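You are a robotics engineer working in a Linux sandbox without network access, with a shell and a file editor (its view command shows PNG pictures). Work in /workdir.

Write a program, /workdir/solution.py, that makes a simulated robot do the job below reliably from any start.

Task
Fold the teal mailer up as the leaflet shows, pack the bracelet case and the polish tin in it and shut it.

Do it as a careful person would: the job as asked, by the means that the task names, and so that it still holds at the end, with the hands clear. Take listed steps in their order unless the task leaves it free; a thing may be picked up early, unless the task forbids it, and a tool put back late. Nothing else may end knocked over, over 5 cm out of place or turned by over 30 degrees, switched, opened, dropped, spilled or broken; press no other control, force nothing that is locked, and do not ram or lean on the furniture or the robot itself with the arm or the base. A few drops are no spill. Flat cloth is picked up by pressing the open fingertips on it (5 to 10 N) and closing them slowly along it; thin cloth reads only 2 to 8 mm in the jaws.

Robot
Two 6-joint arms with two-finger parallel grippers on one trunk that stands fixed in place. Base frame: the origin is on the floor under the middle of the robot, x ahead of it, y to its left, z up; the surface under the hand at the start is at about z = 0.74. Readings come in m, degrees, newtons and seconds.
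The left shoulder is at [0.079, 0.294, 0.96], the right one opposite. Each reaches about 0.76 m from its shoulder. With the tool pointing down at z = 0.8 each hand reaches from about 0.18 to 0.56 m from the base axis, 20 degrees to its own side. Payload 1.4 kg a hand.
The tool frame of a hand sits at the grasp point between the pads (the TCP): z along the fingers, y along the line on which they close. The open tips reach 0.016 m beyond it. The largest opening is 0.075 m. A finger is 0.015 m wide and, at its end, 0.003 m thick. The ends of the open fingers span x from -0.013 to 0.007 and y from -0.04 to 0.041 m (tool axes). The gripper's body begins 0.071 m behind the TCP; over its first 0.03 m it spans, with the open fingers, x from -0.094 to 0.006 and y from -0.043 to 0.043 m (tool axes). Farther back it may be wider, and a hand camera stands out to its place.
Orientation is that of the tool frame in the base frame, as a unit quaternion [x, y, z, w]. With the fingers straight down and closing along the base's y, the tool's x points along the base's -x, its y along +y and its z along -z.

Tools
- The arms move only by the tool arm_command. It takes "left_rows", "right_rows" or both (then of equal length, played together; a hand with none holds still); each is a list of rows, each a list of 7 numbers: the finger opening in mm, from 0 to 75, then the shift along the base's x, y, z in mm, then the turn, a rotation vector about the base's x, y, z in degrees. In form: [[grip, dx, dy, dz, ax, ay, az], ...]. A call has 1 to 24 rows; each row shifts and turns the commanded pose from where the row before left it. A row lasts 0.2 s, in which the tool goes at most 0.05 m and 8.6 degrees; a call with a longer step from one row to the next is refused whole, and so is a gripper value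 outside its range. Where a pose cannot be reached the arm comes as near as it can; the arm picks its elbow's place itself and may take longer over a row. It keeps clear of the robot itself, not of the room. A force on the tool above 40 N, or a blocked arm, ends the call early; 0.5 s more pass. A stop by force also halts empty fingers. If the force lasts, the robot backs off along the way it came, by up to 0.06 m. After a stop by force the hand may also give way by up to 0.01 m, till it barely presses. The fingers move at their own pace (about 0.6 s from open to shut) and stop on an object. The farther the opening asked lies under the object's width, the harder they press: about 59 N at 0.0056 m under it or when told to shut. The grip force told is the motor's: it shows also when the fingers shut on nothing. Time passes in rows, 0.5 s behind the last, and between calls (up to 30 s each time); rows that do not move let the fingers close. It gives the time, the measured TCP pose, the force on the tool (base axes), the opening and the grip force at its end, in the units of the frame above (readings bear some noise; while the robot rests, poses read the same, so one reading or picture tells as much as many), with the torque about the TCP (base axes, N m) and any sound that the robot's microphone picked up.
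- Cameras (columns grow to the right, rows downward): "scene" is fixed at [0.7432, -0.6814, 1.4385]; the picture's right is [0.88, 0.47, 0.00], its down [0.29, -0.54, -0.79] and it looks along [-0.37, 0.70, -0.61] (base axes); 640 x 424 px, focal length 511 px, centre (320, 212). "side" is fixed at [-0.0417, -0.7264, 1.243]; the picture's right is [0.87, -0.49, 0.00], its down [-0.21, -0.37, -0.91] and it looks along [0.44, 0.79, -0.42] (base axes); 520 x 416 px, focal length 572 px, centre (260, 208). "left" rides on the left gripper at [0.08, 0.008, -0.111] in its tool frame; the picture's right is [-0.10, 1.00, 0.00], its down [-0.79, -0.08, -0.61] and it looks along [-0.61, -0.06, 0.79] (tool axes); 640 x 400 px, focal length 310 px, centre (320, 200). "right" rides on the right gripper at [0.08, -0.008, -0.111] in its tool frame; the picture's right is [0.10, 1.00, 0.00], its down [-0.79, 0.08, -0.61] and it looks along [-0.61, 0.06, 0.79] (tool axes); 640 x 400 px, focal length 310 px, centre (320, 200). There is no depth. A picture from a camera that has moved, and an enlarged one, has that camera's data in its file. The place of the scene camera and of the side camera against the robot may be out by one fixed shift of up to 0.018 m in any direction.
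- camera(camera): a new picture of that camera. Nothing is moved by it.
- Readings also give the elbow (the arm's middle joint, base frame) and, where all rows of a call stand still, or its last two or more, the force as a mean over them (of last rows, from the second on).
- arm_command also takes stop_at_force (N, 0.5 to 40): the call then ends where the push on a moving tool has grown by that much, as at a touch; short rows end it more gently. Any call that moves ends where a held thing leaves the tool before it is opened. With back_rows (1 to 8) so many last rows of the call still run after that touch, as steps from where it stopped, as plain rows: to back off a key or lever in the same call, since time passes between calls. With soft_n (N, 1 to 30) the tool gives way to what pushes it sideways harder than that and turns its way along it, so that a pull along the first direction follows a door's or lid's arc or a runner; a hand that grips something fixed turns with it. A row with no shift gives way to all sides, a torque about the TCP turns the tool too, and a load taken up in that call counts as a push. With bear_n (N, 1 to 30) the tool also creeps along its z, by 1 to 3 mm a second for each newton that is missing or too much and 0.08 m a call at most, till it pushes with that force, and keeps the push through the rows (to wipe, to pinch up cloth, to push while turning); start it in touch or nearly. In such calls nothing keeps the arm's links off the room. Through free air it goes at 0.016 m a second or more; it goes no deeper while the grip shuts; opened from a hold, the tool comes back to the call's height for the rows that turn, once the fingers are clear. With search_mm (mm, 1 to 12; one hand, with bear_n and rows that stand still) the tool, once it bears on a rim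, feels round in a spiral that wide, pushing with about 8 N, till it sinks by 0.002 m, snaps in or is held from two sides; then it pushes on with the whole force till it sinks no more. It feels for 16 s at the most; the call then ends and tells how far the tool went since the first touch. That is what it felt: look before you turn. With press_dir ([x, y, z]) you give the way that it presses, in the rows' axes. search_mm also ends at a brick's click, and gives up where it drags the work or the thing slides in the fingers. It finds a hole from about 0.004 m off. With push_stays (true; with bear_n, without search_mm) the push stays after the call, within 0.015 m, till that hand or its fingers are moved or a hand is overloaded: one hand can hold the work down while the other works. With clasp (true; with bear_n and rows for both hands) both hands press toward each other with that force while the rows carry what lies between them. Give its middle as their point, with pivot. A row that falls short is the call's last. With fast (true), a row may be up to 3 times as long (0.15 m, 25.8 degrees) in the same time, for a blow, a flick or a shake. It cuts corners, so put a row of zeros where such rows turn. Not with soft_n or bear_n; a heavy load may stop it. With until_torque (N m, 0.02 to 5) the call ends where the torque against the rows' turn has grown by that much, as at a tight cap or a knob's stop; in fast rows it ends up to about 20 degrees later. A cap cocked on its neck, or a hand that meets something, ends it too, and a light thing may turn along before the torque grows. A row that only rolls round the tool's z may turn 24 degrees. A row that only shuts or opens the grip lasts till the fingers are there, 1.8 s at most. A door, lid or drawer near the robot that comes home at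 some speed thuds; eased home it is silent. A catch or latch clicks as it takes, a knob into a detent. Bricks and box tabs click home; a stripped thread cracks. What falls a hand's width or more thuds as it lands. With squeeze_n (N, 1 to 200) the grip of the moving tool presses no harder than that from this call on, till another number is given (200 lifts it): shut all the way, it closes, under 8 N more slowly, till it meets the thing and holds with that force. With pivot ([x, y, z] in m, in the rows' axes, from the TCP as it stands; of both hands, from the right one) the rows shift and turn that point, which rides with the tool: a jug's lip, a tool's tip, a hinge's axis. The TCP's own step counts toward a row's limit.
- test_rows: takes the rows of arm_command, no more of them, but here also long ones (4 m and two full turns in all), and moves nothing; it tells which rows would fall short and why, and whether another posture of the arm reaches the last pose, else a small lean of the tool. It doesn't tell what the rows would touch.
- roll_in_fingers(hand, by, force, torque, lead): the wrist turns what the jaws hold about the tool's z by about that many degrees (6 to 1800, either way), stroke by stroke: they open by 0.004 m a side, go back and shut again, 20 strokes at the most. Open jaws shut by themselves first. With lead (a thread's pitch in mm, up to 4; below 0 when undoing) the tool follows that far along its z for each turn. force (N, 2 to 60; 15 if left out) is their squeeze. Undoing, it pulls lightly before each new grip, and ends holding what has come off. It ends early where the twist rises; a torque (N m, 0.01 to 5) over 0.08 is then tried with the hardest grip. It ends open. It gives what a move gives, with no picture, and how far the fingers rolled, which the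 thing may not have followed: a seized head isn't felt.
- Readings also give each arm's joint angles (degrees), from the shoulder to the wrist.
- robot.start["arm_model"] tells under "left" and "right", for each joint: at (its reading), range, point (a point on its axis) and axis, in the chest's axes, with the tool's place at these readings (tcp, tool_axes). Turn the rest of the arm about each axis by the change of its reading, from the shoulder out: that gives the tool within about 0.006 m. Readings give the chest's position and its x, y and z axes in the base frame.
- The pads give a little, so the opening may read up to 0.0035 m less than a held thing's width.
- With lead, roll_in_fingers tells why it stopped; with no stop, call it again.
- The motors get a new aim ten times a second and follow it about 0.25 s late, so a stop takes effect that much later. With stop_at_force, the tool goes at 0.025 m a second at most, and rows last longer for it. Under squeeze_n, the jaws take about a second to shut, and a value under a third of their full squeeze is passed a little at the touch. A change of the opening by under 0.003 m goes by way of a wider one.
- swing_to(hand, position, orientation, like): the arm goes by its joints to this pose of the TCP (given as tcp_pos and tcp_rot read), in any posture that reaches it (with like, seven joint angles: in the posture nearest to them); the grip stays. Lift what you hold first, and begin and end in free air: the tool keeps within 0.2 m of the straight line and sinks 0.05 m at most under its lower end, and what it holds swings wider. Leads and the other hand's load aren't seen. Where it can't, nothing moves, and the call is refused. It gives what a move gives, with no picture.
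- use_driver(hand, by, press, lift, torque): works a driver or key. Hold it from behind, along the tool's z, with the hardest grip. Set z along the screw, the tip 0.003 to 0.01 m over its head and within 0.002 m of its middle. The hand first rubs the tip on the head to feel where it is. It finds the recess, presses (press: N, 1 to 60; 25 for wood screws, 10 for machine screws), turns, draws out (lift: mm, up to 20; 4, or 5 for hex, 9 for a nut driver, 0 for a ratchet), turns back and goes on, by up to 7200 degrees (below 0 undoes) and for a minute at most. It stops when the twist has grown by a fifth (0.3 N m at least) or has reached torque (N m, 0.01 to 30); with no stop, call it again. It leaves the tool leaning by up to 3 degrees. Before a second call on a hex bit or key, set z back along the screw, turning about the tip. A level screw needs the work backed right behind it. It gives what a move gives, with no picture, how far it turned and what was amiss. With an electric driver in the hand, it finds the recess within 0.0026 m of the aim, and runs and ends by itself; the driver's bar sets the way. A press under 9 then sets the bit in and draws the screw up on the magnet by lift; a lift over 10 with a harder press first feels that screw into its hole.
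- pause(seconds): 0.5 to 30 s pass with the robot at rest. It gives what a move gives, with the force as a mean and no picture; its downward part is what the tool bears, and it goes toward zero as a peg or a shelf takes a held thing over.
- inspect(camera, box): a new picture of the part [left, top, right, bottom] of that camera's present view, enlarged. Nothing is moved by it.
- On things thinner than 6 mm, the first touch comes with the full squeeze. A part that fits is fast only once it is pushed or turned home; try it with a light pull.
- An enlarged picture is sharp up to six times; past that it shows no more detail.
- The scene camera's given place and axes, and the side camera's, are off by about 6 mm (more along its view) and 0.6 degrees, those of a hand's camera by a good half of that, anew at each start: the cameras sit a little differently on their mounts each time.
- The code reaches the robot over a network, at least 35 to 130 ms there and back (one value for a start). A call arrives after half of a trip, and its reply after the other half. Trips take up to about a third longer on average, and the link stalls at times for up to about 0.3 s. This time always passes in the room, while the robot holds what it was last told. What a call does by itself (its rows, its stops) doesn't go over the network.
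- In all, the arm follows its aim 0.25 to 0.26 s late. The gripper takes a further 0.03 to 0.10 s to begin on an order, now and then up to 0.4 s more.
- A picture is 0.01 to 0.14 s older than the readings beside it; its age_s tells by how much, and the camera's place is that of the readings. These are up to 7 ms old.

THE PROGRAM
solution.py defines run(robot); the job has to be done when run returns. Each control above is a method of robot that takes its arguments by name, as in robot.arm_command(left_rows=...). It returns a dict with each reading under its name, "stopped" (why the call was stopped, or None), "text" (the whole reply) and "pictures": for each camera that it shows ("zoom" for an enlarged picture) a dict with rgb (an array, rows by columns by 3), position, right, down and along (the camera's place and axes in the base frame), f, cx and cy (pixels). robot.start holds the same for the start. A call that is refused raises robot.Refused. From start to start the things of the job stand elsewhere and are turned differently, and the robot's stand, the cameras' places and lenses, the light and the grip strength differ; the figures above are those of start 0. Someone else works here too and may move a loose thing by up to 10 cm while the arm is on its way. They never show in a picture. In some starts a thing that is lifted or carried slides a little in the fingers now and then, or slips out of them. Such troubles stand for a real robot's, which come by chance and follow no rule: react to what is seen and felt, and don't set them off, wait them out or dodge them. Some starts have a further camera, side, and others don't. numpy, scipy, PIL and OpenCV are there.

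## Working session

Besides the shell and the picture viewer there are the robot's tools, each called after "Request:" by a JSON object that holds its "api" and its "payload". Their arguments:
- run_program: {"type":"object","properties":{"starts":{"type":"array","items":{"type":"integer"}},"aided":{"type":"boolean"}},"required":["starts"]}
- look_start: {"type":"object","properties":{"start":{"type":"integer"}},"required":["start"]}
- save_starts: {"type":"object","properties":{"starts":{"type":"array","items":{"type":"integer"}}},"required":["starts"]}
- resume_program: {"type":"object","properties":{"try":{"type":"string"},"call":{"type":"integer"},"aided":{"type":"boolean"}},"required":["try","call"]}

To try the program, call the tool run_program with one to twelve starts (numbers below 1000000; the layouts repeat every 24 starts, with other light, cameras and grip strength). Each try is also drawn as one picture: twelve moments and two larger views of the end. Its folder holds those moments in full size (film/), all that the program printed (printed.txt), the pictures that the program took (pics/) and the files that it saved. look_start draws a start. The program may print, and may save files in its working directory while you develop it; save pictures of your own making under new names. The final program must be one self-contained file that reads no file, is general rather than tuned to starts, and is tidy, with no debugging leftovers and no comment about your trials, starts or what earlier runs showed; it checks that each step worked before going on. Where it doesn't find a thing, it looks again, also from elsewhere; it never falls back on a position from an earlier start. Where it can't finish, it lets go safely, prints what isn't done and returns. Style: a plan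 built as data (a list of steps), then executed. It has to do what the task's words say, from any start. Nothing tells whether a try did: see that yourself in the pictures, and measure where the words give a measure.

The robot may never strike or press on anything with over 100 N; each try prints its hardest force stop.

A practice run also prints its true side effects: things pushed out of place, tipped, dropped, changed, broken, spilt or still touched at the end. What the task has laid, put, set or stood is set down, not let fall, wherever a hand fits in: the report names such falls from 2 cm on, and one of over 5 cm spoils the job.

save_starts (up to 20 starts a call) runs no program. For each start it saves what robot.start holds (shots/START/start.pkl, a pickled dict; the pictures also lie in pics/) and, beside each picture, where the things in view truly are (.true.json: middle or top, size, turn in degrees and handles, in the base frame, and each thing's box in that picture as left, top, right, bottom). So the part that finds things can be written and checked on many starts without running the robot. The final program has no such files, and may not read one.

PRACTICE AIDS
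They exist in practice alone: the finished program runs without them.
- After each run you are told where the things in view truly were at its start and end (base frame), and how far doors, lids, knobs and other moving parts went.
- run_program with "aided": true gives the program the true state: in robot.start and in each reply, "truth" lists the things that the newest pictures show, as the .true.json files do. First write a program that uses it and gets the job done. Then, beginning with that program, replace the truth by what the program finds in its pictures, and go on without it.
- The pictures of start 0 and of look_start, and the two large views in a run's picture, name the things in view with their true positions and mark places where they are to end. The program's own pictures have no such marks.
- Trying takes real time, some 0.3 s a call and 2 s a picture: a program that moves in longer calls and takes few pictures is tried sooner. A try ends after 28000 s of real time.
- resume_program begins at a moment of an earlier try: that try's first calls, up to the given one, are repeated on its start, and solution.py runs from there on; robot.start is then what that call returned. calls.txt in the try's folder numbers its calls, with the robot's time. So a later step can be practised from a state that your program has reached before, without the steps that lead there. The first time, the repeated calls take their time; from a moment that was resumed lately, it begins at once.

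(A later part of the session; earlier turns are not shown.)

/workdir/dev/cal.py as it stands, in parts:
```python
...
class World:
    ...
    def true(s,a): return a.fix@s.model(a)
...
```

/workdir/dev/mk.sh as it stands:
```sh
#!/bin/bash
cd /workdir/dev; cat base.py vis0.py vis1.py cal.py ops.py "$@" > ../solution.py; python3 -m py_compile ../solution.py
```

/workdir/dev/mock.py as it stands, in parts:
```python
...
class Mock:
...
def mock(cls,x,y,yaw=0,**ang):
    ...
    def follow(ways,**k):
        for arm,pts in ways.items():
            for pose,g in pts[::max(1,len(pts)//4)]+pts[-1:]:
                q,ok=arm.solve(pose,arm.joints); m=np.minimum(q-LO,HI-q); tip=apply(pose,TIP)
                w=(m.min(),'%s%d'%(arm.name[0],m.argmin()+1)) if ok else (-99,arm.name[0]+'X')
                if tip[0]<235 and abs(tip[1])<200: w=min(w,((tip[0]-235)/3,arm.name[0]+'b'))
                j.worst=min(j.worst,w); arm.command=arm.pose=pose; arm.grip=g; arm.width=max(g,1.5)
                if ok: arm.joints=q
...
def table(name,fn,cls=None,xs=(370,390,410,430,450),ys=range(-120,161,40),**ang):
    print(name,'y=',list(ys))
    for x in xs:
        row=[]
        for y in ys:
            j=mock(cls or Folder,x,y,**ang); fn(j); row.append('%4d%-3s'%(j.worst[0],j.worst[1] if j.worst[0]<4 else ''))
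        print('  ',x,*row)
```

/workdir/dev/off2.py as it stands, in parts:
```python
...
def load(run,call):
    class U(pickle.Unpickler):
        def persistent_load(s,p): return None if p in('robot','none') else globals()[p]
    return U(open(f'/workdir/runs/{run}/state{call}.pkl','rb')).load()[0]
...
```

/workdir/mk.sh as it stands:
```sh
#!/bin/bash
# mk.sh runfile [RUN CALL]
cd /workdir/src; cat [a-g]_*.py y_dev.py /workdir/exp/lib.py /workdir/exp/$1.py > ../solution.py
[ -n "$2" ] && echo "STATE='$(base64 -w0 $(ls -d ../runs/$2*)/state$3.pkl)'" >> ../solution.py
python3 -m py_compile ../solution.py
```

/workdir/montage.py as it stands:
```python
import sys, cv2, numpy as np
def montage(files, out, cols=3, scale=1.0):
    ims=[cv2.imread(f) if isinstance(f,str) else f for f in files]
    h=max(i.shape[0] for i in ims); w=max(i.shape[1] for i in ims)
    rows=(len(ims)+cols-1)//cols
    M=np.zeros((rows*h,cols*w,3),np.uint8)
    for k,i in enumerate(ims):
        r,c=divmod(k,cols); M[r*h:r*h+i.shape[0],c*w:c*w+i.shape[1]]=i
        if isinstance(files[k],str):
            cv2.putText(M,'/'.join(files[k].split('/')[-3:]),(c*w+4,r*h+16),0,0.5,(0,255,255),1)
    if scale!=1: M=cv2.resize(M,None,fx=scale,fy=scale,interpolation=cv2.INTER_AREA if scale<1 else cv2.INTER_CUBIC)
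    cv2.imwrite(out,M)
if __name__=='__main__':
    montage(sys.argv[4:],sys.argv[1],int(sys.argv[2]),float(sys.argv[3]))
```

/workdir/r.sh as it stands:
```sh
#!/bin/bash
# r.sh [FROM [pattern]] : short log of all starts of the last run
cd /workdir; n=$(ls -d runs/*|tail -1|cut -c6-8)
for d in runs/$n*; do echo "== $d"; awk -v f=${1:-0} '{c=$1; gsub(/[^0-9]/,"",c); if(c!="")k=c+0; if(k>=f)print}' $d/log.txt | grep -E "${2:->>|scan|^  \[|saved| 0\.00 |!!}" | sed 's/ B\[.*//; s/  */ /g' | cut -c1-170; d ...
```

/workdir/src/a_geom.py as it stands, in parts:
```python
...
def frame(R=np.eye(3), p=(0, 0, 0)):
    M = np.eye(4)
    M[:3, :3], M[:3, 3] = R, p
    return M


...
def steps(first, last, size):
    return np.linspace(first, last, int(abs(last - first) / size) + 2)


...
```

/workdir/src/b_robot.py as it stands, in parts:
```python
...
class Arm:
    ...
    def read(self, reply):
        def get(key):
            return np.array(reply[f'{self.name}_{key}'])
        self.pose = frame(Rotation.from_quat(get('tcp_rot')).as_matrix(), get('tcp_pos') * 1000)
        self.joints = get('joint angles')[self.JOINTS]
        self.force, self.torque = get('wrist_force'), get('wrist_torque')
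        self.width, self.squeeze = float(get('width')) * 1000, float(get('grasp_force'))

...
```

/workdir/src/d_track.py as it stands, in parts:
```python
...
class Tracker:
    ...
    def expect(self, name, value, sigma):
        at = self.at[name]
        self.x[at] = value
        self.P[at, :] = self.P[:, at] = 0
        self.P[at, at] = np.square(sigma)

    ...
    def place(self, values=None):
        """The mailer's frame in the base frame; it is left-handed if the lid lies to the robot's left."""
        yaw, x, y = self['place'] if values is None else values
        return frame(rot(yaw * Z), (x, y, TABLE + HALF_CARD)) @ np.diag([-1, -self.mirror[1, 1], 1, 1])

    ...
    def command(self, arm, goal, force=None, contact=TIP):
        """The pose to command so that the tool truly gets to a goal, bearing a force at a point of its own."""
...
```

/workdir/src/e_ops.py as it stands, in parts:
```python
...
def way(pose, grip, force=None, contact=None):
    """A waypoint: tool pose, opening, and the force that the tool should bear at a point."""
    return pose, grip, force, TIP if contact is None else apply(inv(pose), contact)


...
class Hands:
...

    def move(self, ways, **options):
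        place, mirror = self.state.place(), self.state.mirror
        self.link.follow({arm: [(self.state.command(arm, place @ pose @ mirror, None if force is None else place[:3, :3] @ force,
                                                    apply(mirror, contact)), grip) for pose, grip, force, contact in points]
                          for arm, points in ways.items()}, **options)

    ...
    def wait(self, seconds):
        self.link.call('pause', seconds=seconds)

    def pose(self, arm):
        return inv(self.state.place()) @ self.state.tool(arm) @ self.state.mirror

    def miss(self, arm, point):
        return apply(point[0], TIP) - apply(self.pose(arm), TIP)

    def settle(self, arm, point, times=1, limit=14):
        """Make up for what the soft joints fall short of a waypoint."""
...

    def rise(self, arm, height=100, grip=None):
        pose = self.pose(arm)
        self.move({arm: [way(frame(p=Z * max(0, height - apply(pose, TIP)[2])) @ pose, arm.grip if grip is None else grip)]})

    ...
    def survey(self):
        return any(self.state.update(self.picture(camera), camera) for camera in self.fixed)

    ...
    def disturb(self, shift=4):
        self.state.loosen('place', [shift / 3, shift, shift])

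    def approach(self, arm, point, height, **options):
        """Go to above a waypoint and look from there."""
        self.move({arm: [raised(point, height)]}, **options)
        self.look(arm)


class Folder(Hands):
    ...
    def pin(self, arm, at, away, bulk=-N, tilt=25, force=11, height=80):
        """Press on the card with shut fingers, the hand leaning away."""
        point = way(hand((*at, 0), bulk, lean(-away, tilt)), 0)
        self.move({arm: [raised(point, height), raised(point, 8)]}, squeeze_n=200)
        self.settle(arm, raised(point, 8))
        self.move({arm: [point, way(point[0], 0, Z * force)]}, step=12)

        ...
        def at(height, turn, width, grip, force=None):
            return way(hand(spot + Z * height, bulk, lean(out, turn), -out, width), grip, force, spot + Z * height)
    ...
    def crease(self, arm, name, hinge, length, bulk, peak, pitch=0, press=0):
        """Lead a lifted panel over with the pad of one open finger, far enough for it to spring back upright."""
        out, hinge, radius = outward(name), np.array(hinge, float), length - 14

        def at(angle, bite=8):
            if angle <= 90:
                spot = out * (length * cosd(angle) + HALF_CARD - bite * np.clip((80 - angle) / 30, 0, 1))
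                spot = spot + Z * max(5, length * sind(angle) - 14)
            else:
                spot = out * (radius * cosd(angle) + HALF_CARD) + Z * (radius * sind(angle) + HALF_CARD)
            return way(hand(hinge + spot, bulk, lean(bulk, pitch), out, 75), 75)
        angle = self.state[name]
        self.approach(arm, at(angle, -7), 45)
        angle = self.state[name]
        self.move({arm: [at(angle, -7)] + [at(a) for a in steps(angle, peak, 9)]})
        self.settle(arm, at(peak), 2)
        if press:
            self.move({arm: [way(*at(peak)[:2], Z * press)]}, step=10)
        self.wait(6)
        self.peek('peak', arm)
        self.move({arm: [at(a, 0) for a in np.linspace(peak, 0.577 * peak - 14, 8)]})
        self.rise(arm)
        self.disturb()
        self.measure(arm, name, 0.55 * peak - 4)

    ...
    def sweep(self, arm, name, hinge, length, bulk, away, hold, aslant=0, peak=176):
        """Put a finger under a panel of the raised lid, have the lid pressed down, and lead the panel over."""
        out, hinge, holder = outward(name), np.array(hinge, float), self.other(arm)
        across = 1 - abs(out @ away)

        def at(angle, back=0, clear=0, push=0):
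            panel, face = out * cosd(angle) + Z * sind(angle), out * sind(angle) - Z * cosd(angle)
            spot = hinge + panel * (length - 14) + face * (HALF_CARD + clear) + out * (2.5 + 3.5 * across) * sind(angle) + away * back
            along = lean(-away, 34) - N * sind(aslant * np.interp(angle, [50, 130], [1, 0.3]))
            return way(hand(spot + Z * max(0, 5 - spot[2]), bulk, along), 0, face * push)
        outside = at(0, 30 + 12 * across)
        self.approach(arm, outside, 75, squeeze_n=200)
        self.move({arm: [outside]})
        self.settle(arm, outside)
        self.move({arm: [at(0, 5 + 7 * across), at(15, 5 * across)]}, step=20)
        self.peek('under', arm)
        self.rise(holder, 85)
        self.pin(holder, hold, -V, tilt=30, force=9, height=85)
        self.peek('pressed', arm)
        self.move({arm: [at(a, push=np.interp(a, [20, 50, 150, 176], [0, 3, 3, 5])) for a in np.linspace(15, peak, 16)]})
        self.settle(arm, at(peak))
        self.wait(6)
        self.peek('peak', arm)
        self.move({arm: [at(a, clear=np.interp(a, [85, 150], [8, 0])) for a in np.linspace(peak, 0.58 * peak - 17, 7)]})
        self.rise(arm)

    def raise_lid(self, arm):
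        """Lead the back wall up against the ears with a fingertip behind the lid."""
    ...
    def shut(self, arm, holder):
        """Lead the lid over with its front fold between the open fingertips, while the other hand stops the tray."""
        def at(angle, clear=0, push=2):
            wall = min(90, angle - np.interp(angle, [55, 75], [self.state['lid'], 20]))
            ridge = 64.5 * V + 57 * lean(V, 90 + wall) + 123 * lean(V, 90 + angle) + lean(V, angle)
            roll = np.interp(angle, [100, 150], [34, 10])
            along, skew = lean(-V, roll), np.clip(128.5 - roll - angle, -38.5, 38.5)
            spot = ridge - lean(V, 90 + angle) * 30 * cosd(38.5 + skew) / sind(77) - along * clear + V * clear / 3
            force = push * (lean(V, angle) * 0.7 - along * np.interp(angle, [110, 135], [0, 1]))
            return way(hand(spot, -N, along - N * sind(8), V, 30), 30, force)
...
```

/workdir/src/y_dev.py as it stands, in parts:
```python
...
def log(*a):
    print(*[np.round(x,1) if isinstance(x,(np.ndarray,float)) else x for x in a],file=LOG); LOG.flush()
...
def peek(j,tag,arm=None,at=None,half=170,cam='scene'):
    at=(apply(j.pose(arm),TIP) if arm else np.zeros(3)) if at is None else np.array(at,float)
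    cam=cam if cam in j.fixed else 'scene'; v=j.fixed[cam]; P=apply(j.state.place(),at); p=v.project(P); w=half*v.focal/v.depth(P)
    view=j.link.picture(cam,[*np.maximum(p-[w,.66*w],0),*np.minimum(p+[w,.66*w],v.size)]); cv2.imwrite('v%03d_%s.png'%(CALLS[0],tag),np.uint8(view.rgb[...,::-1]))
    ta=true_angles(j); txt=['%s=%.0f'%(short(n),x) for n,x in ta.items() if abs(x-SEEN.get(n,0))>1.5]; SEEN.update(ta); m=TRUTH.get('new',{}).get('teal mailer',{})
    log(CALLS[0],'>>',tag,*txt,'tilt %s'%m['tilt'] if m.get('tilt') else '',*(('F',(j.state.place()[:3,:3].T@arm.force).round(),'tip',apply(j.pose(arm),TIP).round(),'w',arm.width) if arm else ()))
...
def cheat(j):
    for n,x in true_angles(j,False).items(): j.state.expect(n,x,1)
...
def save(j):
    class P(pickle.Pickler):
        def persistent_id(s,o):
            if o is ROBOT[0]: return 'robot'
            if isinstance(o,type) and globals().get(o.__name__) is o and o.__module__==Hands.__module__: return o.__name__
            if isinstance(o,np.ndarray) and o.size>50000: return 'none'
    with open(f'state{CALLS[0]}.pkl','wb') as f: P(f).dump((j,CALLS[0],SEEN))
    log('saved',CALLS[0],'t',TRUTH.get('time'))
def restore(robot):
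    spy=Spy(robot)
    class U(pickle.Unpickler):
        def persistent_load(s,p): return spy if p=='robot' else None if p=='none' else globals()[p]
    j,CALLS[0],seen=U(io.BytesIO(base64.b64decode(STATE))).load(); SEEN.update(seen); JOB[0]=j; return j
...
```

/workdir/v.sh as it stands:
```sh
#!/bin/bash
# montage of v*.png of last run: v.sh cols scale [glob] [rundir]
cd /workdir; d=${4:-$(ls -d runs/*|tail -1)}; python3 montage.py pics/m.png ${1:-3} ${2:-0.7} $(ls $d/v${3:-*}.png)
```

```bash
cd /workdir; cat src/d_track.py; cat dev/mock.py; cat dev/m3.py
```

```text
# ---------------------------------------------------------------- where everything is

class Tracker:
    """One Kalman estimate of the joints' offsets, the cameras' errors, the mailer's place and its creases."""
    PARTS = {'left': [2.5] * 6, 'right': [2.5] * 6,
             'left slack': [0.25] * 3 + [1.2] * 3, 'right slack': [0.25] * 3 + [1.2] * 3,
             'scene': [0.5] * 3 + [9] * 3, 'side': [0.5] * 3 + [9] * 3,
             'place': [2, 25, 25], 'creases': [0.01] * len(CREASES)}
    DOUBT = 15

    def __init__(self, link):
        self.link = link
        ends = np.cumsum([len(sigmas) for sigmas in self.PARTS.values()])
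        self.at = {name: np.arange(end - len(sigmas), end) for (name, sigmas), end in zip(self.PARTS.items(), ends)}
        self.at.update({name: self.at['creases'][i:i + 1] for i, name in enumerate(CREASES)})
        self.x = np.zeros(ends[-1])
        self.P = np.diag(np.concatenate(list(self.PARTS.values())) ** 2.0)
        self.pivot = {name: np.zeros(3) for name in link.arms}
        self.mirror = np.eye(4)
        self.random = np.random.default_rng(0)

    def __getitem__(self, name):
        values = self.x[self.at[name]]
        return values if len(values) > 1 else float(values[0])

    def sigma(self, name):
        return float(np.sqrt(np.diag(self.P)[self.at[name]].max()))

    def expect(self, name, value, sigma):
        at = self.at[name]
        self.x[at] = value
        self.P[at, :] = self.P[:, at] = 0
        self.P[at, at] = np.square(sigma)

    def loosen(self, name, sigma):
        self.P[self.at[name], self.at[name]] += np.square(sigma)

    def place(self, values=None):
        """The mailer's frame in the base frame; it is left-handed if the lid lies to the robot's left."""
        yaw, x, y = self['place'] if values is None else values
        return frame(rot(yaw * Z), (x, y, TABLE + HALF_CARD)) @ np.diag([-1, -self.mirror[1, 1], 1, 1])

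    def slack(self, arm):
        values = self[arm.name + ' slack']
        return about(self.pivot[arm.name], values[:3], values[3:])

    def tool(self, arm):
        """Where the tool truly is, in the base frame."""
        true, read = arm.chain(arm.joints + self[arm.name])[0], arm.chain(arm.joints)[0]
        return self.slack(arm) @ true @ inv(read) @ arm.pose

    def command(self, arm, goal, force=None, contact=TIP):
        """The pose to command so that the tool truly gets to a goal, bearing a force at a point of its own."""
        goal = inv(self.slack(arm)) @ goal
        joints, _ = arm.solve(goal, arm.joints + self[arm.name])
        true, axes, points = arm.chain(joints)
        if force is not None:
            give = np.cross(axes, apply(true, contact) - points) @ force / 1000 / arm.STIFFNESS
            for i in (5, 4, 3):
                goal = about(points[i], -np.degrees(give[i]) * axes[i]) @ goal
            goal = frame(p=-give[:3] @ np.cross(axes[:3], points[3] - points[:3]) - 0.3 * force) @ goal
        return arm.chain(joints - self[arm.name])[0] @ inv(true) @ goal

    def aim_view(self, view, camera):
        """Put a picture's camera where it is believed to be; list the state's screws that move it."""
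        if camera not in self.link.arms:
            centre, values = view.given[:3, 3], self[camera]
            view.pose = about(centre, values[:3], values[3:]) @ view.given
            return self.free_screws(camera, centre)
        arm = self.link.arms[camera]
        view.pose = self.tool(arm) @ frame(p=arm.lens_shift) @ inv(arm.pose) @ view.given
        _, axes, points = arm.chain(arm.joints + self[camera])
        return list(zip(self.at[camera], axes, points)) + self.free_screws(camera + ' slack', self.pivot[camera])

    def free_screws(self, name, centre):
        return list(zip(self.at[name], [*np.eye(3)] * 2, [centre] * 3 + [None] * 3))

    def robot_hulls(self, camera):
        hulls = []
        for arm in self.link.arms.values():
            parts = gripper_hulls(arm.width)
            if arm.name != camera:
                parts += [box((-135, -5), (-40, 40), (-100, -230)), box((0, 100), (-22, 22), (-90, -140))]
                joints, cube = arm.chain(arm.joints + self[arm.name])[2], box(*[(-38, 38)] * 3)
                hulls += [np.r_[a + cube, b + cube] for a, b in zip(joints[1:4], joints[2:5])]
            hulls += [apply(self.tool(arm), part) for part in parts]
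        return hulls

    def linearise(self, view, camera):
        """The visible rim points, and how far each moves along its normal with each part of the state."""
        screws = self.aim_view(view, camera)
        view.hide(self.robot_hulls(camera))
        place = self.place()
        frames = CARD.frames(place, self['creases'])
        rims = CARD.rims(view, frames)
        doubtful = CARD.carries[[self.sigma(name) > self.DOUBT for name in CREASES]].any(0)
        index, X, pixels, normals, outer = (values[~doubtful[CARD.panel[rims[0]]]] for values in rims)
        slope = np.stack([np.sum((view.project(X + 0.1 * d) - pixels) * normals, 1) * 10 for d in np.eye(3)], 1)

        def column(axis, point):
            return slope @ axis if point is None else np.radians(np.sum(slope * np.cross(axis, X - point), 1))
        J = np.zeros((len(index), len(self.x)))
        for i, axis, point in screws:
            J[:, i] = -column(axis, point)
        for i, axis, point in zip(self.at['place'], (Z, N, V), (place[:3, 3], None, None)):
            J[:, i] = column(axis, point)
        for k, name in enumerate(CREASES):
            M, (_, point, axis, _) = frames[k + 1], PANELS[name]
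            turn = column(M[:3, :3] @ axis * self.mirror[1, 1], apply(M, point))
            J[:, self.at[name][0]] = turn * CARD.carries[k, CARD.panel[index]]
        return index, pixels, normals, outer, J

    def search(self, view, pixels, normals, outer, A, start, spread):
        """Cross-entropy search for the whitened state that lays the rims on the picture's edges."""
        _, sizes, basis = np.linalg.svd(A, full_matrices=False)
        basis = basis[sizes * spread > 0.4 * np.sqrt(min(len(A), 30))]
        if not len(basis):
            return start
        effect, origin = A @ basis.T, basis @ start
        reach = int(np.clip(3.2 * spread * np.linalg.norm(effect, axis=1).max(), 8, 110))
        found = view.evidence(pixels, normals, outer, np.arange(-reach, reach + 1.0)).astype(np.float32)
        levels = np.array([cv2.GaussianBlur(cv2.dilate(found, np.ones((1, 2 * w + 1), np.uint8)), (4 * w + 1, 1), 0.7 * w)
                           for w in (1, 2, 4, 8, 16)])
        levels[..., [0, -1]] = 0
        mean, cov, rows = np.zeros(len(basis)), np.eye(len(basis)) * spread ** 2, np.arange(len(A))
        for _ in range(12):
            tries = self.random.multivariate_normal(mean, cov, 500)
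            offsets = tries @ effect.T
            level = np.clip(np.log2(0.3 * offsets.std(0) + 1e-3), 0, 4).round().astype(int)
            hits = levels[level, rows, np.clip(offsets.round().astype(int) + reach, 0, 2 * reach)]
            best = tries[np.argsort(0.5 * np.sum((origin + tries) ** 2, 1) - 0.35 * hits.sum(1))[:45]]
            mean, cov = best.mean(0), 0.75 * np.atleast_2d(np.cov(best.T)) + 0.25 * cov
        return start + mean @ basis

    def update(self, view, camera):
        """Fit the mailer's rims to a picture. A poor fit is dropped. Returns the share of the rims that were found."""
        view.given = view.pose
        if camera in self.link.arms:
            self.expect(camera + ' slack', 0, self.PARTS[camera + ' slack'])
            self.loosen(camera, 0.08)
            self.pivot[camera] = apply(self.tool(self.link.arms[camera]), TIP)
        values, vectors = np.linalg.eigh(self.P)
        root, prior, state = vectors * np.sqrt(values.clip(0)), self.x.copy(), np.zeros(len(self.x))
        for spread in (1.3, 0.4, 0, 0, 0):
            index, pixels, normals, outer, J = self.linearise(view, camera)
            if len(index) < 25:
                self.x = prior
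                return 0.0
            A = J @ root
            if spread:
                state = self.search(view, pixels, normals, outer, A, state, spread)
            else:
                offsets = np.arange(-5, 5.1)
                found = view.evidence(pixels, normals, outer, offsets) * np.exp(-offsets ** 2 / 30)
                error = offsets[found.argmax(1)]
                error = error + view.rim(pixels + error[:, None] * normals, normals)
                good, line = (found.max(1) > 0.25) & (abs(error) < 3.5), CARD.line[index]
                count = np.bincount(line, good)
                good &= ((count >= 3) & (count > 0.45 * np.bincount(line)))[line]
                blur = 0.25 + 0.3 * np.linalg.norm(J[:, self.at['place'][1:]], axis=1)
                weight = good / (0.5 + count[line] * blur ** 2 / 3) / (1 + (error / 1.5) ** 2)
                information = np.eye(len(state)) + A.T @ (A * weight[:, None])
                state = np.linalg.solve(information, A.T @ (weight * (error + A @ state)))
            self.x = prior + root @ state
        share = float(np.mean(good & (abs(error) < 2)))
        if share < 0.45 or good.sum() < 20:
            self.x = prior
            return 0.0
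        self.P = root @ np.linalg.solve(information, root.T)
        return share

    def scan(self, view, camera, name, angles):
        """How well a fitted picture agrees with each of these angles of a crease."""
        self.aim_view(view, camera)
        scores, creases = [], self['creases'].copy()
        for angle in angles:
            creases[CREASES.index(name)] = angle
            _, _, pixels, normals, outer = CARD.rims(view, CARD.frames(self.place(), creases))
            offsets = np.arange(-5, 5.1)
            found = view.evidence(pixels, normals, outer, offsets) * np.exp(-offsets ** 2 / 60)
            scores.append(np.sum(found.max(1) - 0.4))
        return np.array(scores)

    def find_lens(self, arm):
        """Shift a hand's camera on its mount so that it sees the open fingertips where they are."""
        view = self.link.picture(arm.name, (200, 115, 440, 215))
        view.pose = mount = inv(arm.pose) @ view.pose
        tips, seen = [np.array([5.5, s * (arm.width / 2 + 1.3), 15.6]) for s in (-1, 1)], []
        for tip in tips:
            left, top = np.maximum(np.int32(view.project(tip)) - 70, 0)
            window = view.rgb[top:top + 170, left:left + 140].max(2)
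            dark = np.uint8(window < np.percentile(window, (5, 60)).mean())
            _, labels, stats, _ = cv2.connectedComponentsWithStats(dark)
            finger = labels == 1 + stats[1:, 4].argmax()
            row = np.flatnonzero(finger.any(1))[0]
            seen.append([left + np.nonzero(finger[row:row + 3])[1].mean(), top + row - 0.5])

        def errors(shift):
            view.pose = frame(p=shift) @ mount
            return np.r_[(view.project(tips) - seen).ravel(), shift / 4]
        fit = least_squares(errors, np.zeros(3))
        good = np.abs(fit.fun[:4]).max() < 4 and np.abs(fit.x).max() < 11
        if good:
            arm.lens_shift = fit.x
        return good

    def find_blank(self, view, camera):
        """Look for the flat blank anywhere on the table."""
        view.given = view.pose
        self.aim_view(view, camera)
        view.hide(self.robot_hulls(camera))
        cell, corner = 4.0, np.array([-50.0, -700.0])
        grid = np.dstack([*(corner + cell * np.mgrid[:260, :350].transpose(1, 2, 0)).transpose(2, 0, 1), np.full((260, 350), TABLE)])
        pixels = view.project(grid)
        known = sample(1 - view.hidden, pixels) * (view.depth(grid) > 50)
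        seen = np.float32(known * np.clip((sample(view.teal, pixels) - 0.13) / 0.05, -1, 1))
        best = (-np.inf,)
        for mirror in (1, -1):
            for yaw in range(-48, 49, 3):
                shape = np.zeros((165, 165), np.uint8)
                for _, _, _, outline in PANELS.values():
                    corners = np.array(outline) * [-1, -mirror] @ rot(yaw * Z)[:2, :2].T / cell + 82
                    cv2.fillPoly(shape, [np.int32(corners[:, ::-1] * 8)], 1, shift=3)
                pattern = np.float32(2.0 * shape - cv2.dilate(shape, np.ones((13, 13), np.uint8)))
                _, score, _, (j, i) = cv2.minMaxLoc(cv2.matchTemplate(seen, pattern, cv2.TM_CCORR) / np.abs(pattern).sum())
                best = max(best, (score, mirror, yaw, *(corner + cell * (np.array([i, j]) + 82))))
        return best


import pickle,glob,os,sys
for f in sorted(glob.glob('/workdir/src/[a-g]_*.py')): exec(open(f).read())
np.set_printoptions(precision=0,suppress=True,linewidth=200)
START=pickle.load(open('/workdir/shots/0/start.pkl','rb'))
LO=np.array([-140,-80,36,-83,10,-113]); HI=np.array([160,110,141,83,170,113])
class Mock:
    start=START
def mock(cls,x,y,yaw=0,**ang):
    j=cls(Mock()); j.state.expect('place',[yaw,x,y],1); j.back,j.front=j.link.arms['right'],j.link.arms['left']; j.worst=(99,'')
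    for k,v in ang.items(): j.state.expect(k.replace('_',' '),v,1)
    j.peek_scan=j.look=j.survey=j.peek=j.wait=j.settle=j.measure=lambda *a,**k:1
    def follow(ways,**k):
        for arm,pts in ways.items():
            for pose,g in pts[::max(1,len(pts)//4)]+pts[-1:]:
                q,ok=arm.solve(pose,arm.joints); m=np.minimum(q-LO,HI-q); tip=apply(pose,TIP)
                w=(m.min(),'%s%d'%(arm.name[0],m.argmin()+1)) if ok else (-99,arm.name[0]+'X')
                if tip[0]<235 and abs(tip[1])<200: w=min(w,((tip[0]-235)/3,arm.name[0]+'b'))
                j.worst=min(j.worst,w); arm.command=arm.pose=pose; arm.grip=g; arm.width=max(g,1.5)
                if ok: arm.joints=q
    j.link.follow=follow
    return j
def table(name,fn,cls=None,xs=(370,390,410,430,450),ys=range(-120,161,40),**ang):
    print(name,'y=',list(ys))
    for x in xs:
        row=[]
        for y in ys:
            j=mock(cls or Folder,x,y,**ang); fn(j); row.append('%4d%-3s'%(j.worst[0],j.worst[1] if j.worst[0]<4 else ''))
        print('  ',x,*row)
exec(open('/workdir/dev/mock.py').read())
k=dict(ys=range(40,161,40),xs=(370,400,430),near_side=90,far_side=90); log=lambda *a:0
def nop(j): j.pin=lambda *a,**k:0; j.rise=lambda *a,**k:0; j.park=j.rise; return j
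table('near wing',lambda j:nop(j).sweep(j.back,'near wing',(82.3,205,0),52,-V,N,0),**k)
def sh(j):
    j.pin(j.front,(25,20),-V,tilt=35); nop(j).shut(j.back,j.front)
table('shut',sh,**k)
```

```bash
cd /workdir; python3 - <<'Q'
import re
p='src/e_ops.py'; s=open(p).read()
s=s.replace("""        place, mirror = self.state.place(), self.state.mirror
        self.link.follow({arm: [(self.state.command(arm, place @ pose @ mirror, None if force is None else place[:3, :3] @ force,
""","""        place, mirror = self.state.place(), self.state.mirror
        self.link.follow({arm: [(self.state.command(arm, place @ frame(p=trim) @ pose @ mirror, None if force is None else place[:3, :3] @ force,
""").replace("def move(self, ways, **options):","def move(self, ways, trim=(0, 0, 0), **options):")
s=s.replace('''    def rise(self''','''    def lead(self, arm, points, every=3, limit=22, trim=(0, 0, 0), **options):
        """Follow waypoints in short stretches, making up for the lag of the soft joints after each."""
        for first in range(0, len(points), every):
            self.move({arm: points[first:first + every]}, trim, **options)
            trim = trim + 0.7 * self.miss(arm, points[first:first + every][-1])
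            trim = trim * min(1, limit / np.linalg.norm(trim))
        return trim

    def rise(self''')
old=s[s.index("        outside = at(0, 30 + 12 * across)"):s.index("        self.peek('peak', arm)\n        self.move({arm: [at(a, clear=np.interp(a, [85, 150]")]
new='''        start = max(15, self.state[name])
        if start < 30:
            outside = at(0, 30 + 12 * across)
            self.approach(arm, outside, 75, squeeze_n=200)
            self.move({arm: [outside]})
            self.settle(arm, outside)
            self.move({arm: [at(0, 5 + 7 * across), at(15, 5 * across)]}, step=20)
            self.peek('under', arm)
        self.rise(holder, 85)
        self.pin(holder, hold, -V, tilt=30, force=9, height=85)
        if start >= 30:
            self.approach(arm, at(start, clear=16), 70, squeeze_n=200)
            self.move({arm: [at(start, clear=16)]})
        self.peek('pressed', arm)
        points = [at(a, push=np.interp(a, [20, 50, 150, 176], [0, 3, 3, 5])) for a in steps(start, peak, 10)]
        trim = self.lead(arm, points + points[-1:] * 3)
        log('   trim', trim, self.miss(arm, points[-1]))
        self.wait(6)
'''
s=s.replace(old,new)
s=s.replace("roll = np.interp(angle, [100, 150], [34, 10])","roll = 34")
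open(p,'w').write(s)
Q
cat > exp/b.py <<'Q'
def run(robot):
    j=restore(robot); a,h=j.front,j.back; cheat(j); j.state.expect('flap',103,2); j.state.expect('far wing',67,2)
    j.sweep(h,'far wing',(-82.3,200,0),52,-N,V,(10,160),18); j.rise(a,110); j.disturb(8); j.state.expect('far wing',102,4); j.survey(); save(j)
    j.pin(a,(20,20),-V,tilt=35,force=7,height=110); j.disturb(8); j.survey(); j.raise_lid(h)
    j.move({a:[way(j.pose(a)@frame(p=-Z*d),0) for d in(10,140)]}); j.disturb(6); j.survey(); save(j)
    j.shut(h,a); j.wait(10); j.peek('end',at=(0,0,60)); save(j)
Q
cat > dev/m3.py <<'Q'
exec(open('/workdir/dev/mock.py').read())
k=dict(ys=range(0,161,40),xs=(370,400,430),near_side=90,far_side=90,back_wall=48,lid=10); log=lambda *a:0
def sh(j):
    j.miss=lambda *a:np.zeros(3); j.shut(j.back,j.front)
table('shut',sh,**k)
Q
python3 dev/m3.py; ./mk.sh b 056 399; ls runs | tail -5; python3 -c "
import json;d=json.load(open('shots/8/pics/'+sorted(__import__('os').listdir('shots/8/pics'))[0].split('_')[0]+'_scene.true.json'));d=d['things'] if isinstance(d,dict) else d
for x in d:
    if 'mailer ' not in x['name']: print(x)" | cut -c1-330
```

```text
shut y= [0, 40, 80, 120, 160]
   370   27      27      28      28      15   
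   400   31      33      29      20      -2r3 
   430   29      29      21       3r3   -99rX 
056_start8
057_start8
058_start8
059_start8
060_start8
{'name': 'teal mailer', 'centre': [0.421, 0.046, 0.741], 'size': [0.172, 0.129, 0.002], 'yaw': 167.0, 'tilt': 0, 'foot_top_z': [0.74, 0.742], 'box': [296, 199, 426, 280]}
{'name': 'bracelet case', 'centre': [0.548, 0.357, 0.748], 'size': [0.125, 0.042, 0.017], 'yaw': -2.0, 'tilt': 0, 'foot_top_z': [0.74, 0.757], 'box': [143, 319, 241, 378]}
{'name': 'polish tin', 'centre': [0.363, -0.313, 0.748], 'size': [0.052, 0.052, 0.017], 'yaw': 94.0, 'tilt': 0, 'foot_top_z': [0.74, 0.757], 'box': [452, 132, 458, 146]}
```

Request:
{"api": "resume_program", "payload": {"try": "056_start8", "call": 399, "aided": true}}

```text
start 8: the program ran to its end; ended at 673 s after 67 calls; force stops 0; side effects: none; picture: runs/061_start8/film.png
truly, at the start (base frame, m): teal mailer middle [0.421, 0.046, 0.741], turned 167.0 degrees; bracelet case middle [0.548, 0.357, 0.748], turned -2.0 degrees; teal mailer inside top [0.421, 0.045, 0.742], turned 167.0 degrees; polish tin middle [0.363, -0.313, 0.748], turned 94.0 degrees; teal mailer right front ear middle [0.331, 0.161, 0.741], turned to -0.0 degrees (shut 90.0, open 0.0); teal mailer right lid wing middle [0.277, -0.111, 0.741], turned to 0.0 degrees (shut 90.0, open 0.0); teal mailer right back ear middle [0.289, -0.017, 0.741], turned to 0.0 degrees (shut 90.0, open 0.0); teal mailer right side middle [0.309, 0.072, 0.741], turned to -0.0 degrees (shut 90.0, open 0.0); teal mailer lid middle [0.379, -0.132, 0.741], turned to -0.0 degrees (shut 90.0, open 0.0); teal mailer back wall middle [0.399, -0.045, 0.741], turned to -0.0 degrees (shut 90.0, open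 0.0); teal mailer front wall middle [0.442, 0.137, 0.741], turned to -0.0 degrees (shut 90.0, open 0.0); teal mailer wall top middle [0.449, 0.167, 0.741], turned to -0.0 degrees (shut 90.0, open 0.0); teal mailer inner wall middle [0.456, 0.196, 0.741], turned to -0.0 degrees (shut 90.0, open 0.0); teal mailer lid flap middle [0.359, -0.215, 0.741], turned to -0.0 degrees (shut 90.0, open 0.0); teal mailer left lid wing middle [0.479, -0.159, 0.741], turned to 0.0 degrees (shut 90.0, open 0.0); teal mailer left back ear middle [0.511, -0.069, 0.741], turned to 0.0 degrees (shut 90.0, open 0.0)
truly, at the end (base frame, m): teal mailer middle [0.417, 0.143, 0.741], turned -177.0 degrees; bracelet case middle [0.548, 0.357, 0.748], turned -2.0 degrees; teal mailer inside top [0.417, 0.142, 0.742], turned -177.0 degrees; polish tin middle [0.363, -0.313, 0.748], turned 94.0 degrees; teal mailer lid flap middle [0.415, 0.183, 0.844], turned to 102.2 degrees (shut 90.0, open 0.0); teal mailer lid middle [0.418, 0.124, 0.832], turned to 60.9 degrees (shut 90.0, open 0.0); teal mailer wall top middle [0.414, 0.206, 0.798], turned to 89.3 degrees (shut 90.0, open 0.0); teal mailer left lid wing middle [0.5, 0.142, 0.817], turned to 87.8 degrees (shut 90.0, open 0.0); teal mailer right lid wing middle [0.339, 0.135, 0.817], turned to 102.3 degrees (shut 90.0, open 0.0); teal mailer front wall middle [0.414, 0.208, 0.77], turned to 89.5 degrees (shut 90.0, open 0.0); teal mailer inner wall middle [0.414, 0.203, 0.77], turned to 89.9 degrees (shut 90.0, open 0.0); teal mailer left side middle [0.503, 0.147, 0.77], turned to 89.5 degrees (shut 90.0, open 0.0); teal mailer right side middle [0.331, 0.139, 0.77], turned to 89.5 degrees (shut 90.0, open 0.0); teal mailer back wall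 middle [0.42, 0.076, 0.769], turned to 84.7 degrees (shut 90.0, open 0.0); teal mailer left back ear middle [0.476, 0.083, 0.769], turned to 89.4 degrees (shut 90.0, open 0.0); teal mailer right back ear middle [0.363, 0.078, 0.769], turned to 89.4 degrees (shut 90.0, open 0.0)
truly, parts that move: teal mailer right front ear turns from 90 (shut) to 0 (open) degrees: -0 at the start, -0 to -0 on the way, -0 at the end; teal mailer right lid wing turns from 90 (shut) to 0 (open) degrees: 0 at the start, 0 to 102.5 on the way, 102.3 at the end; teal mailer right back ear turns from 90 (shut) to 0 (open) degrees: 0 at the start, 0 to 90.1 on the way, 89.4 at the end; teal mailer right side turns from 90 (shut) to 0 (open) degrees: -0 at the start, -0 to 89.6 on the way, 89.5 at the end; teal mailer lid turns from 90 (shut) to 0 (open) degrees: -0 at the start, -0.6 to 93.2 on the way, 60.9 at the end; teal mailer back wall turns from 90 (shut) to 0 (open) degrees: -0 at the start, -0 to 90.5 on the way, 84.7 at the end; teal mailer front wall turns from 90 (shut) to 0 (open) degrees: -0 at the start, -0 to 90.3 on the way, 89.5 at the end; teal mailer wall top turns from 90 (shut) to 0 (open) degrees: -0 at the start, -0 to 89.3 on the way, 89.3 at the end
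```

```bash
cd /workdir; ./r.sh 400 | head -50; ./v.sh 4 0.55
```

```text
== runs/061_start8
405 right 0.00 flap=103/103~2
407 >> pressed tilt 15 F [1. 1. 2.] tip [-119. 203. 28.] w 0.0
414 >> peak fw=141 flap=118 tilt 15 F [-4. -3. 8.] tip [-65. 185. 21.] w 0.0
saved 418 t 602.4
430 >> up lid=23 bw=90 nbe=90 fbe=90 tilt 1 F [1. 3. 0.] tip [ 1. 25. 152.] w 0.0
saved 433 t 629.6
441 >> start flap=107 F [-1. 2. 2.] tip [ -2. 174. 135.] w 29.8
443 >> a80 lid=13 fbe=88 nbe=88 
445 >> a100 flap=110 lid=15 bw=83 
447 >> a120 lid=32 bw=90 
449 >> a138 flap=103 lid=54 fw=87 
451 >> left 
453 >> a150 lid=69 
455 >> a160 lid=81 
457 >> a170 lid=91 
459 >> a180 lid=93 
462 >> pressed 
464 >> free lid=61 bw=85 
466 >> end 
saved 466 t 672.7
```

View /workdir/pics/m.png

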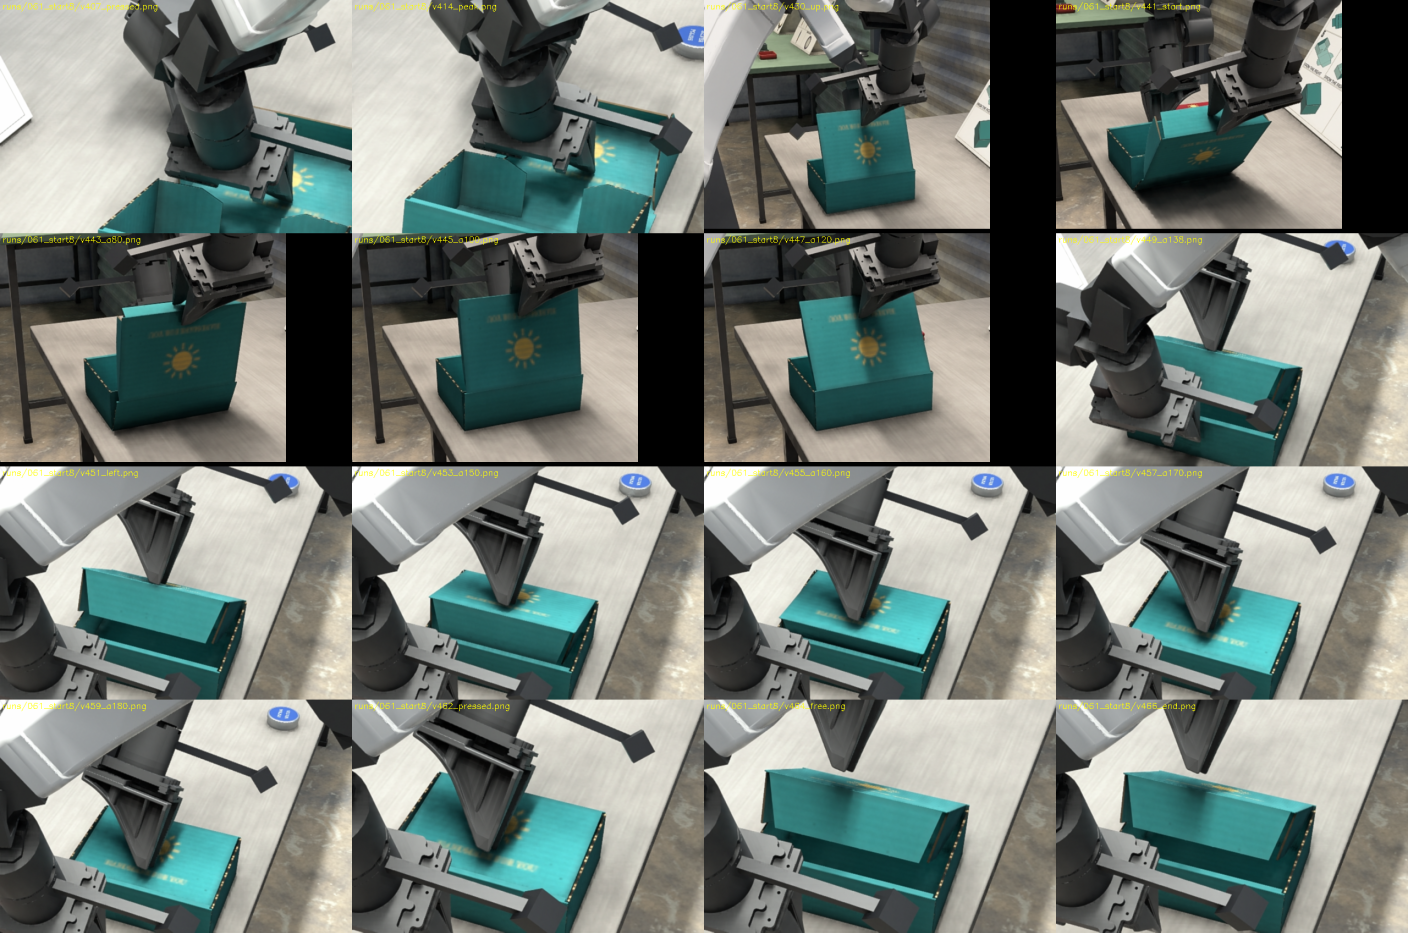

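```bash
cd /workdir
cat > dev/crops.py <<'Q'
import json,glob,cv2,numpy as np
rows=[]
for name in('bracelet case','polish tin'):
    ims=[]
    for k in range(24):
        for f in sorted(glob.glob(f'/workdir/shots/{k}/pics/*.true.json')):
            if 'scene' not in f and not(('left' in f or 'right' in f)): continue
            d=json.load(open(f)); d=d['things'] if isinstance(d,dict) else d
            t=[x for x in d if x['name']==name]
            if not t:
                if 'scene' in f: print('not in scene',k,name)
                continue
            b=t[0]['box']; im=cv2.imread(f.replace('.true.json','.png')); c=((b[0]+b[2])/2,(b[1]+b[3])/2); w=int(max(b[2]-b[0],b[3]-b[1],30)*1.4)
            o=cv2.resize(cv2.getRectSubPix(im,(w,w),c),(100,100)); cv2.putText(o,'%d%s'%(k,f.split('_')[-1][0]),(2,12),0,.4,(0,255,255)); ims.append(o)
    ims+=[ims[0]*0]*(-len(ims)%14)
    rows+=[np.hstack(ims[i:i+14]) for i in range(0,len(ims),14)]
cv2.imwrite('/workdir/pics/m.png',np.vstack(rows))
Q
python3 dev/crops.py; nproc; python3 - <<'Q'
import json,glob
S=set()
for f in glob.glob('/workdir/shots/*/pics/*.true.json'):
    d=json.load(open(f)); d=d['things'] if isinstance(d,dict) else d
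    S|={(x['name'],tuple(x.get('size',()))) for x in d if 'mailer' not in x['name']}
print(S)
Q
```

```text
2
{('polish tin', (0.052, 0.052, 0.017)), ('copper face plate', (0.09, 0.09, 0.014)), ('straight brass ray', (0.087, 0.018, 0.01)), ('bracelet case', (0.125, 0.042, 0.017)), ('wavy copper ray', (0.077, 0.023, 0.01))}Traceback (most recent call last):
  File "/workdir/dev/crops.py", line 13, in <module>
    b=t[0]['box']; im=cv2.imread(f.replace('.true.json','.png')); c=((b[0]+b[2])/2,(b[1]+b[3])/2); w=int(max(b[2]-b[0],b[3]-b[1],30)*1.4)
      ~~~~^^^^^^^
KeyError: 'box'
```

View /workdir/pics/m.png

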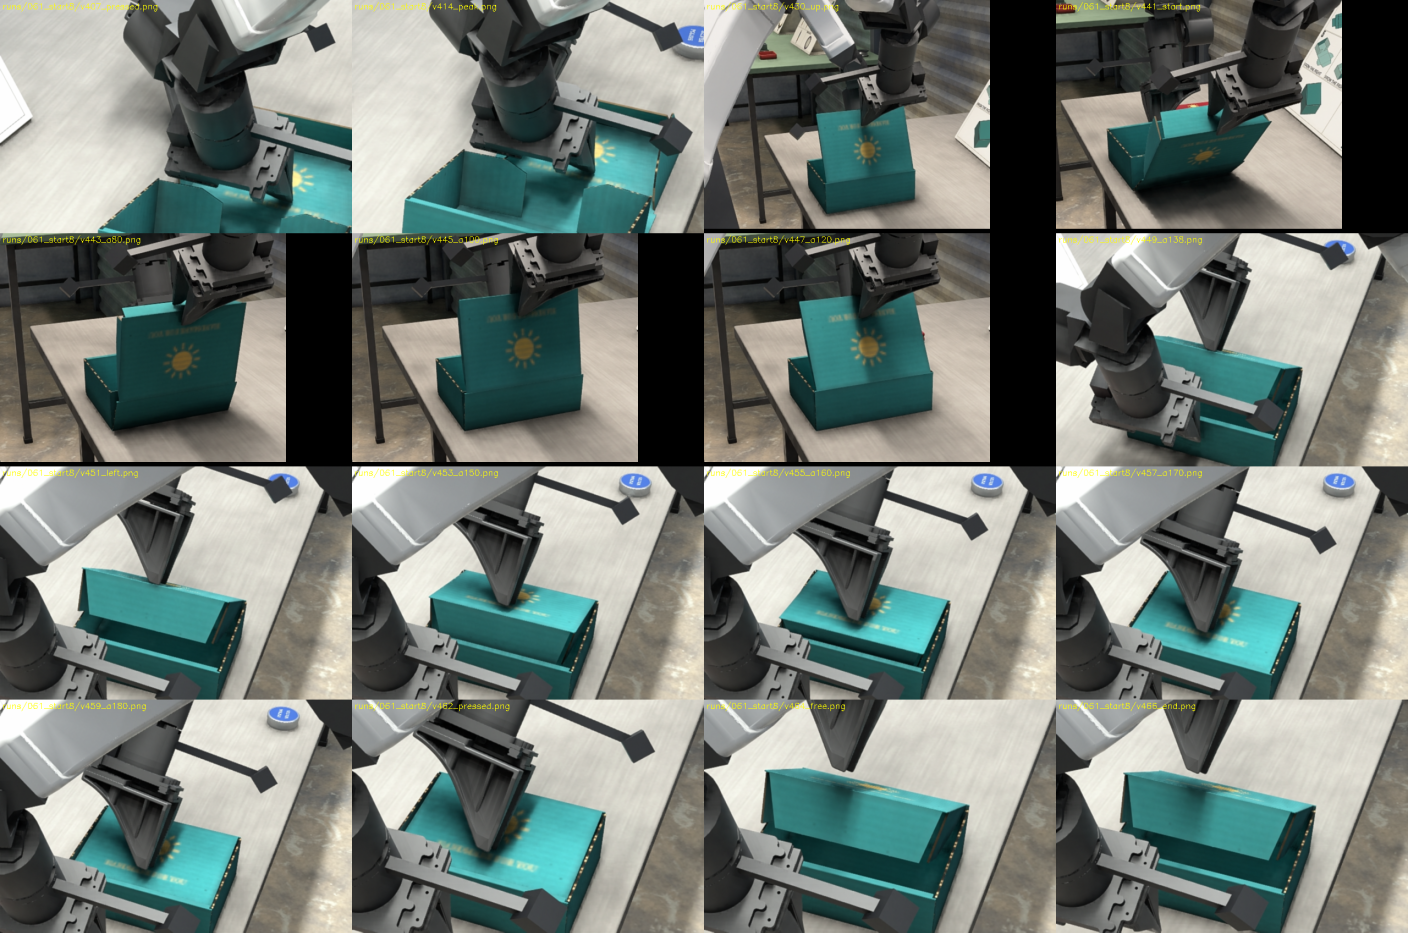

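```bash
cd /workdir; sed -i "s/if x\['name'\]==name\]/if x['name']==name and 'box' in x]/" dev/crops.py; python3 dev/crops.py
```

```text
not in scene 15 bracelet case
```

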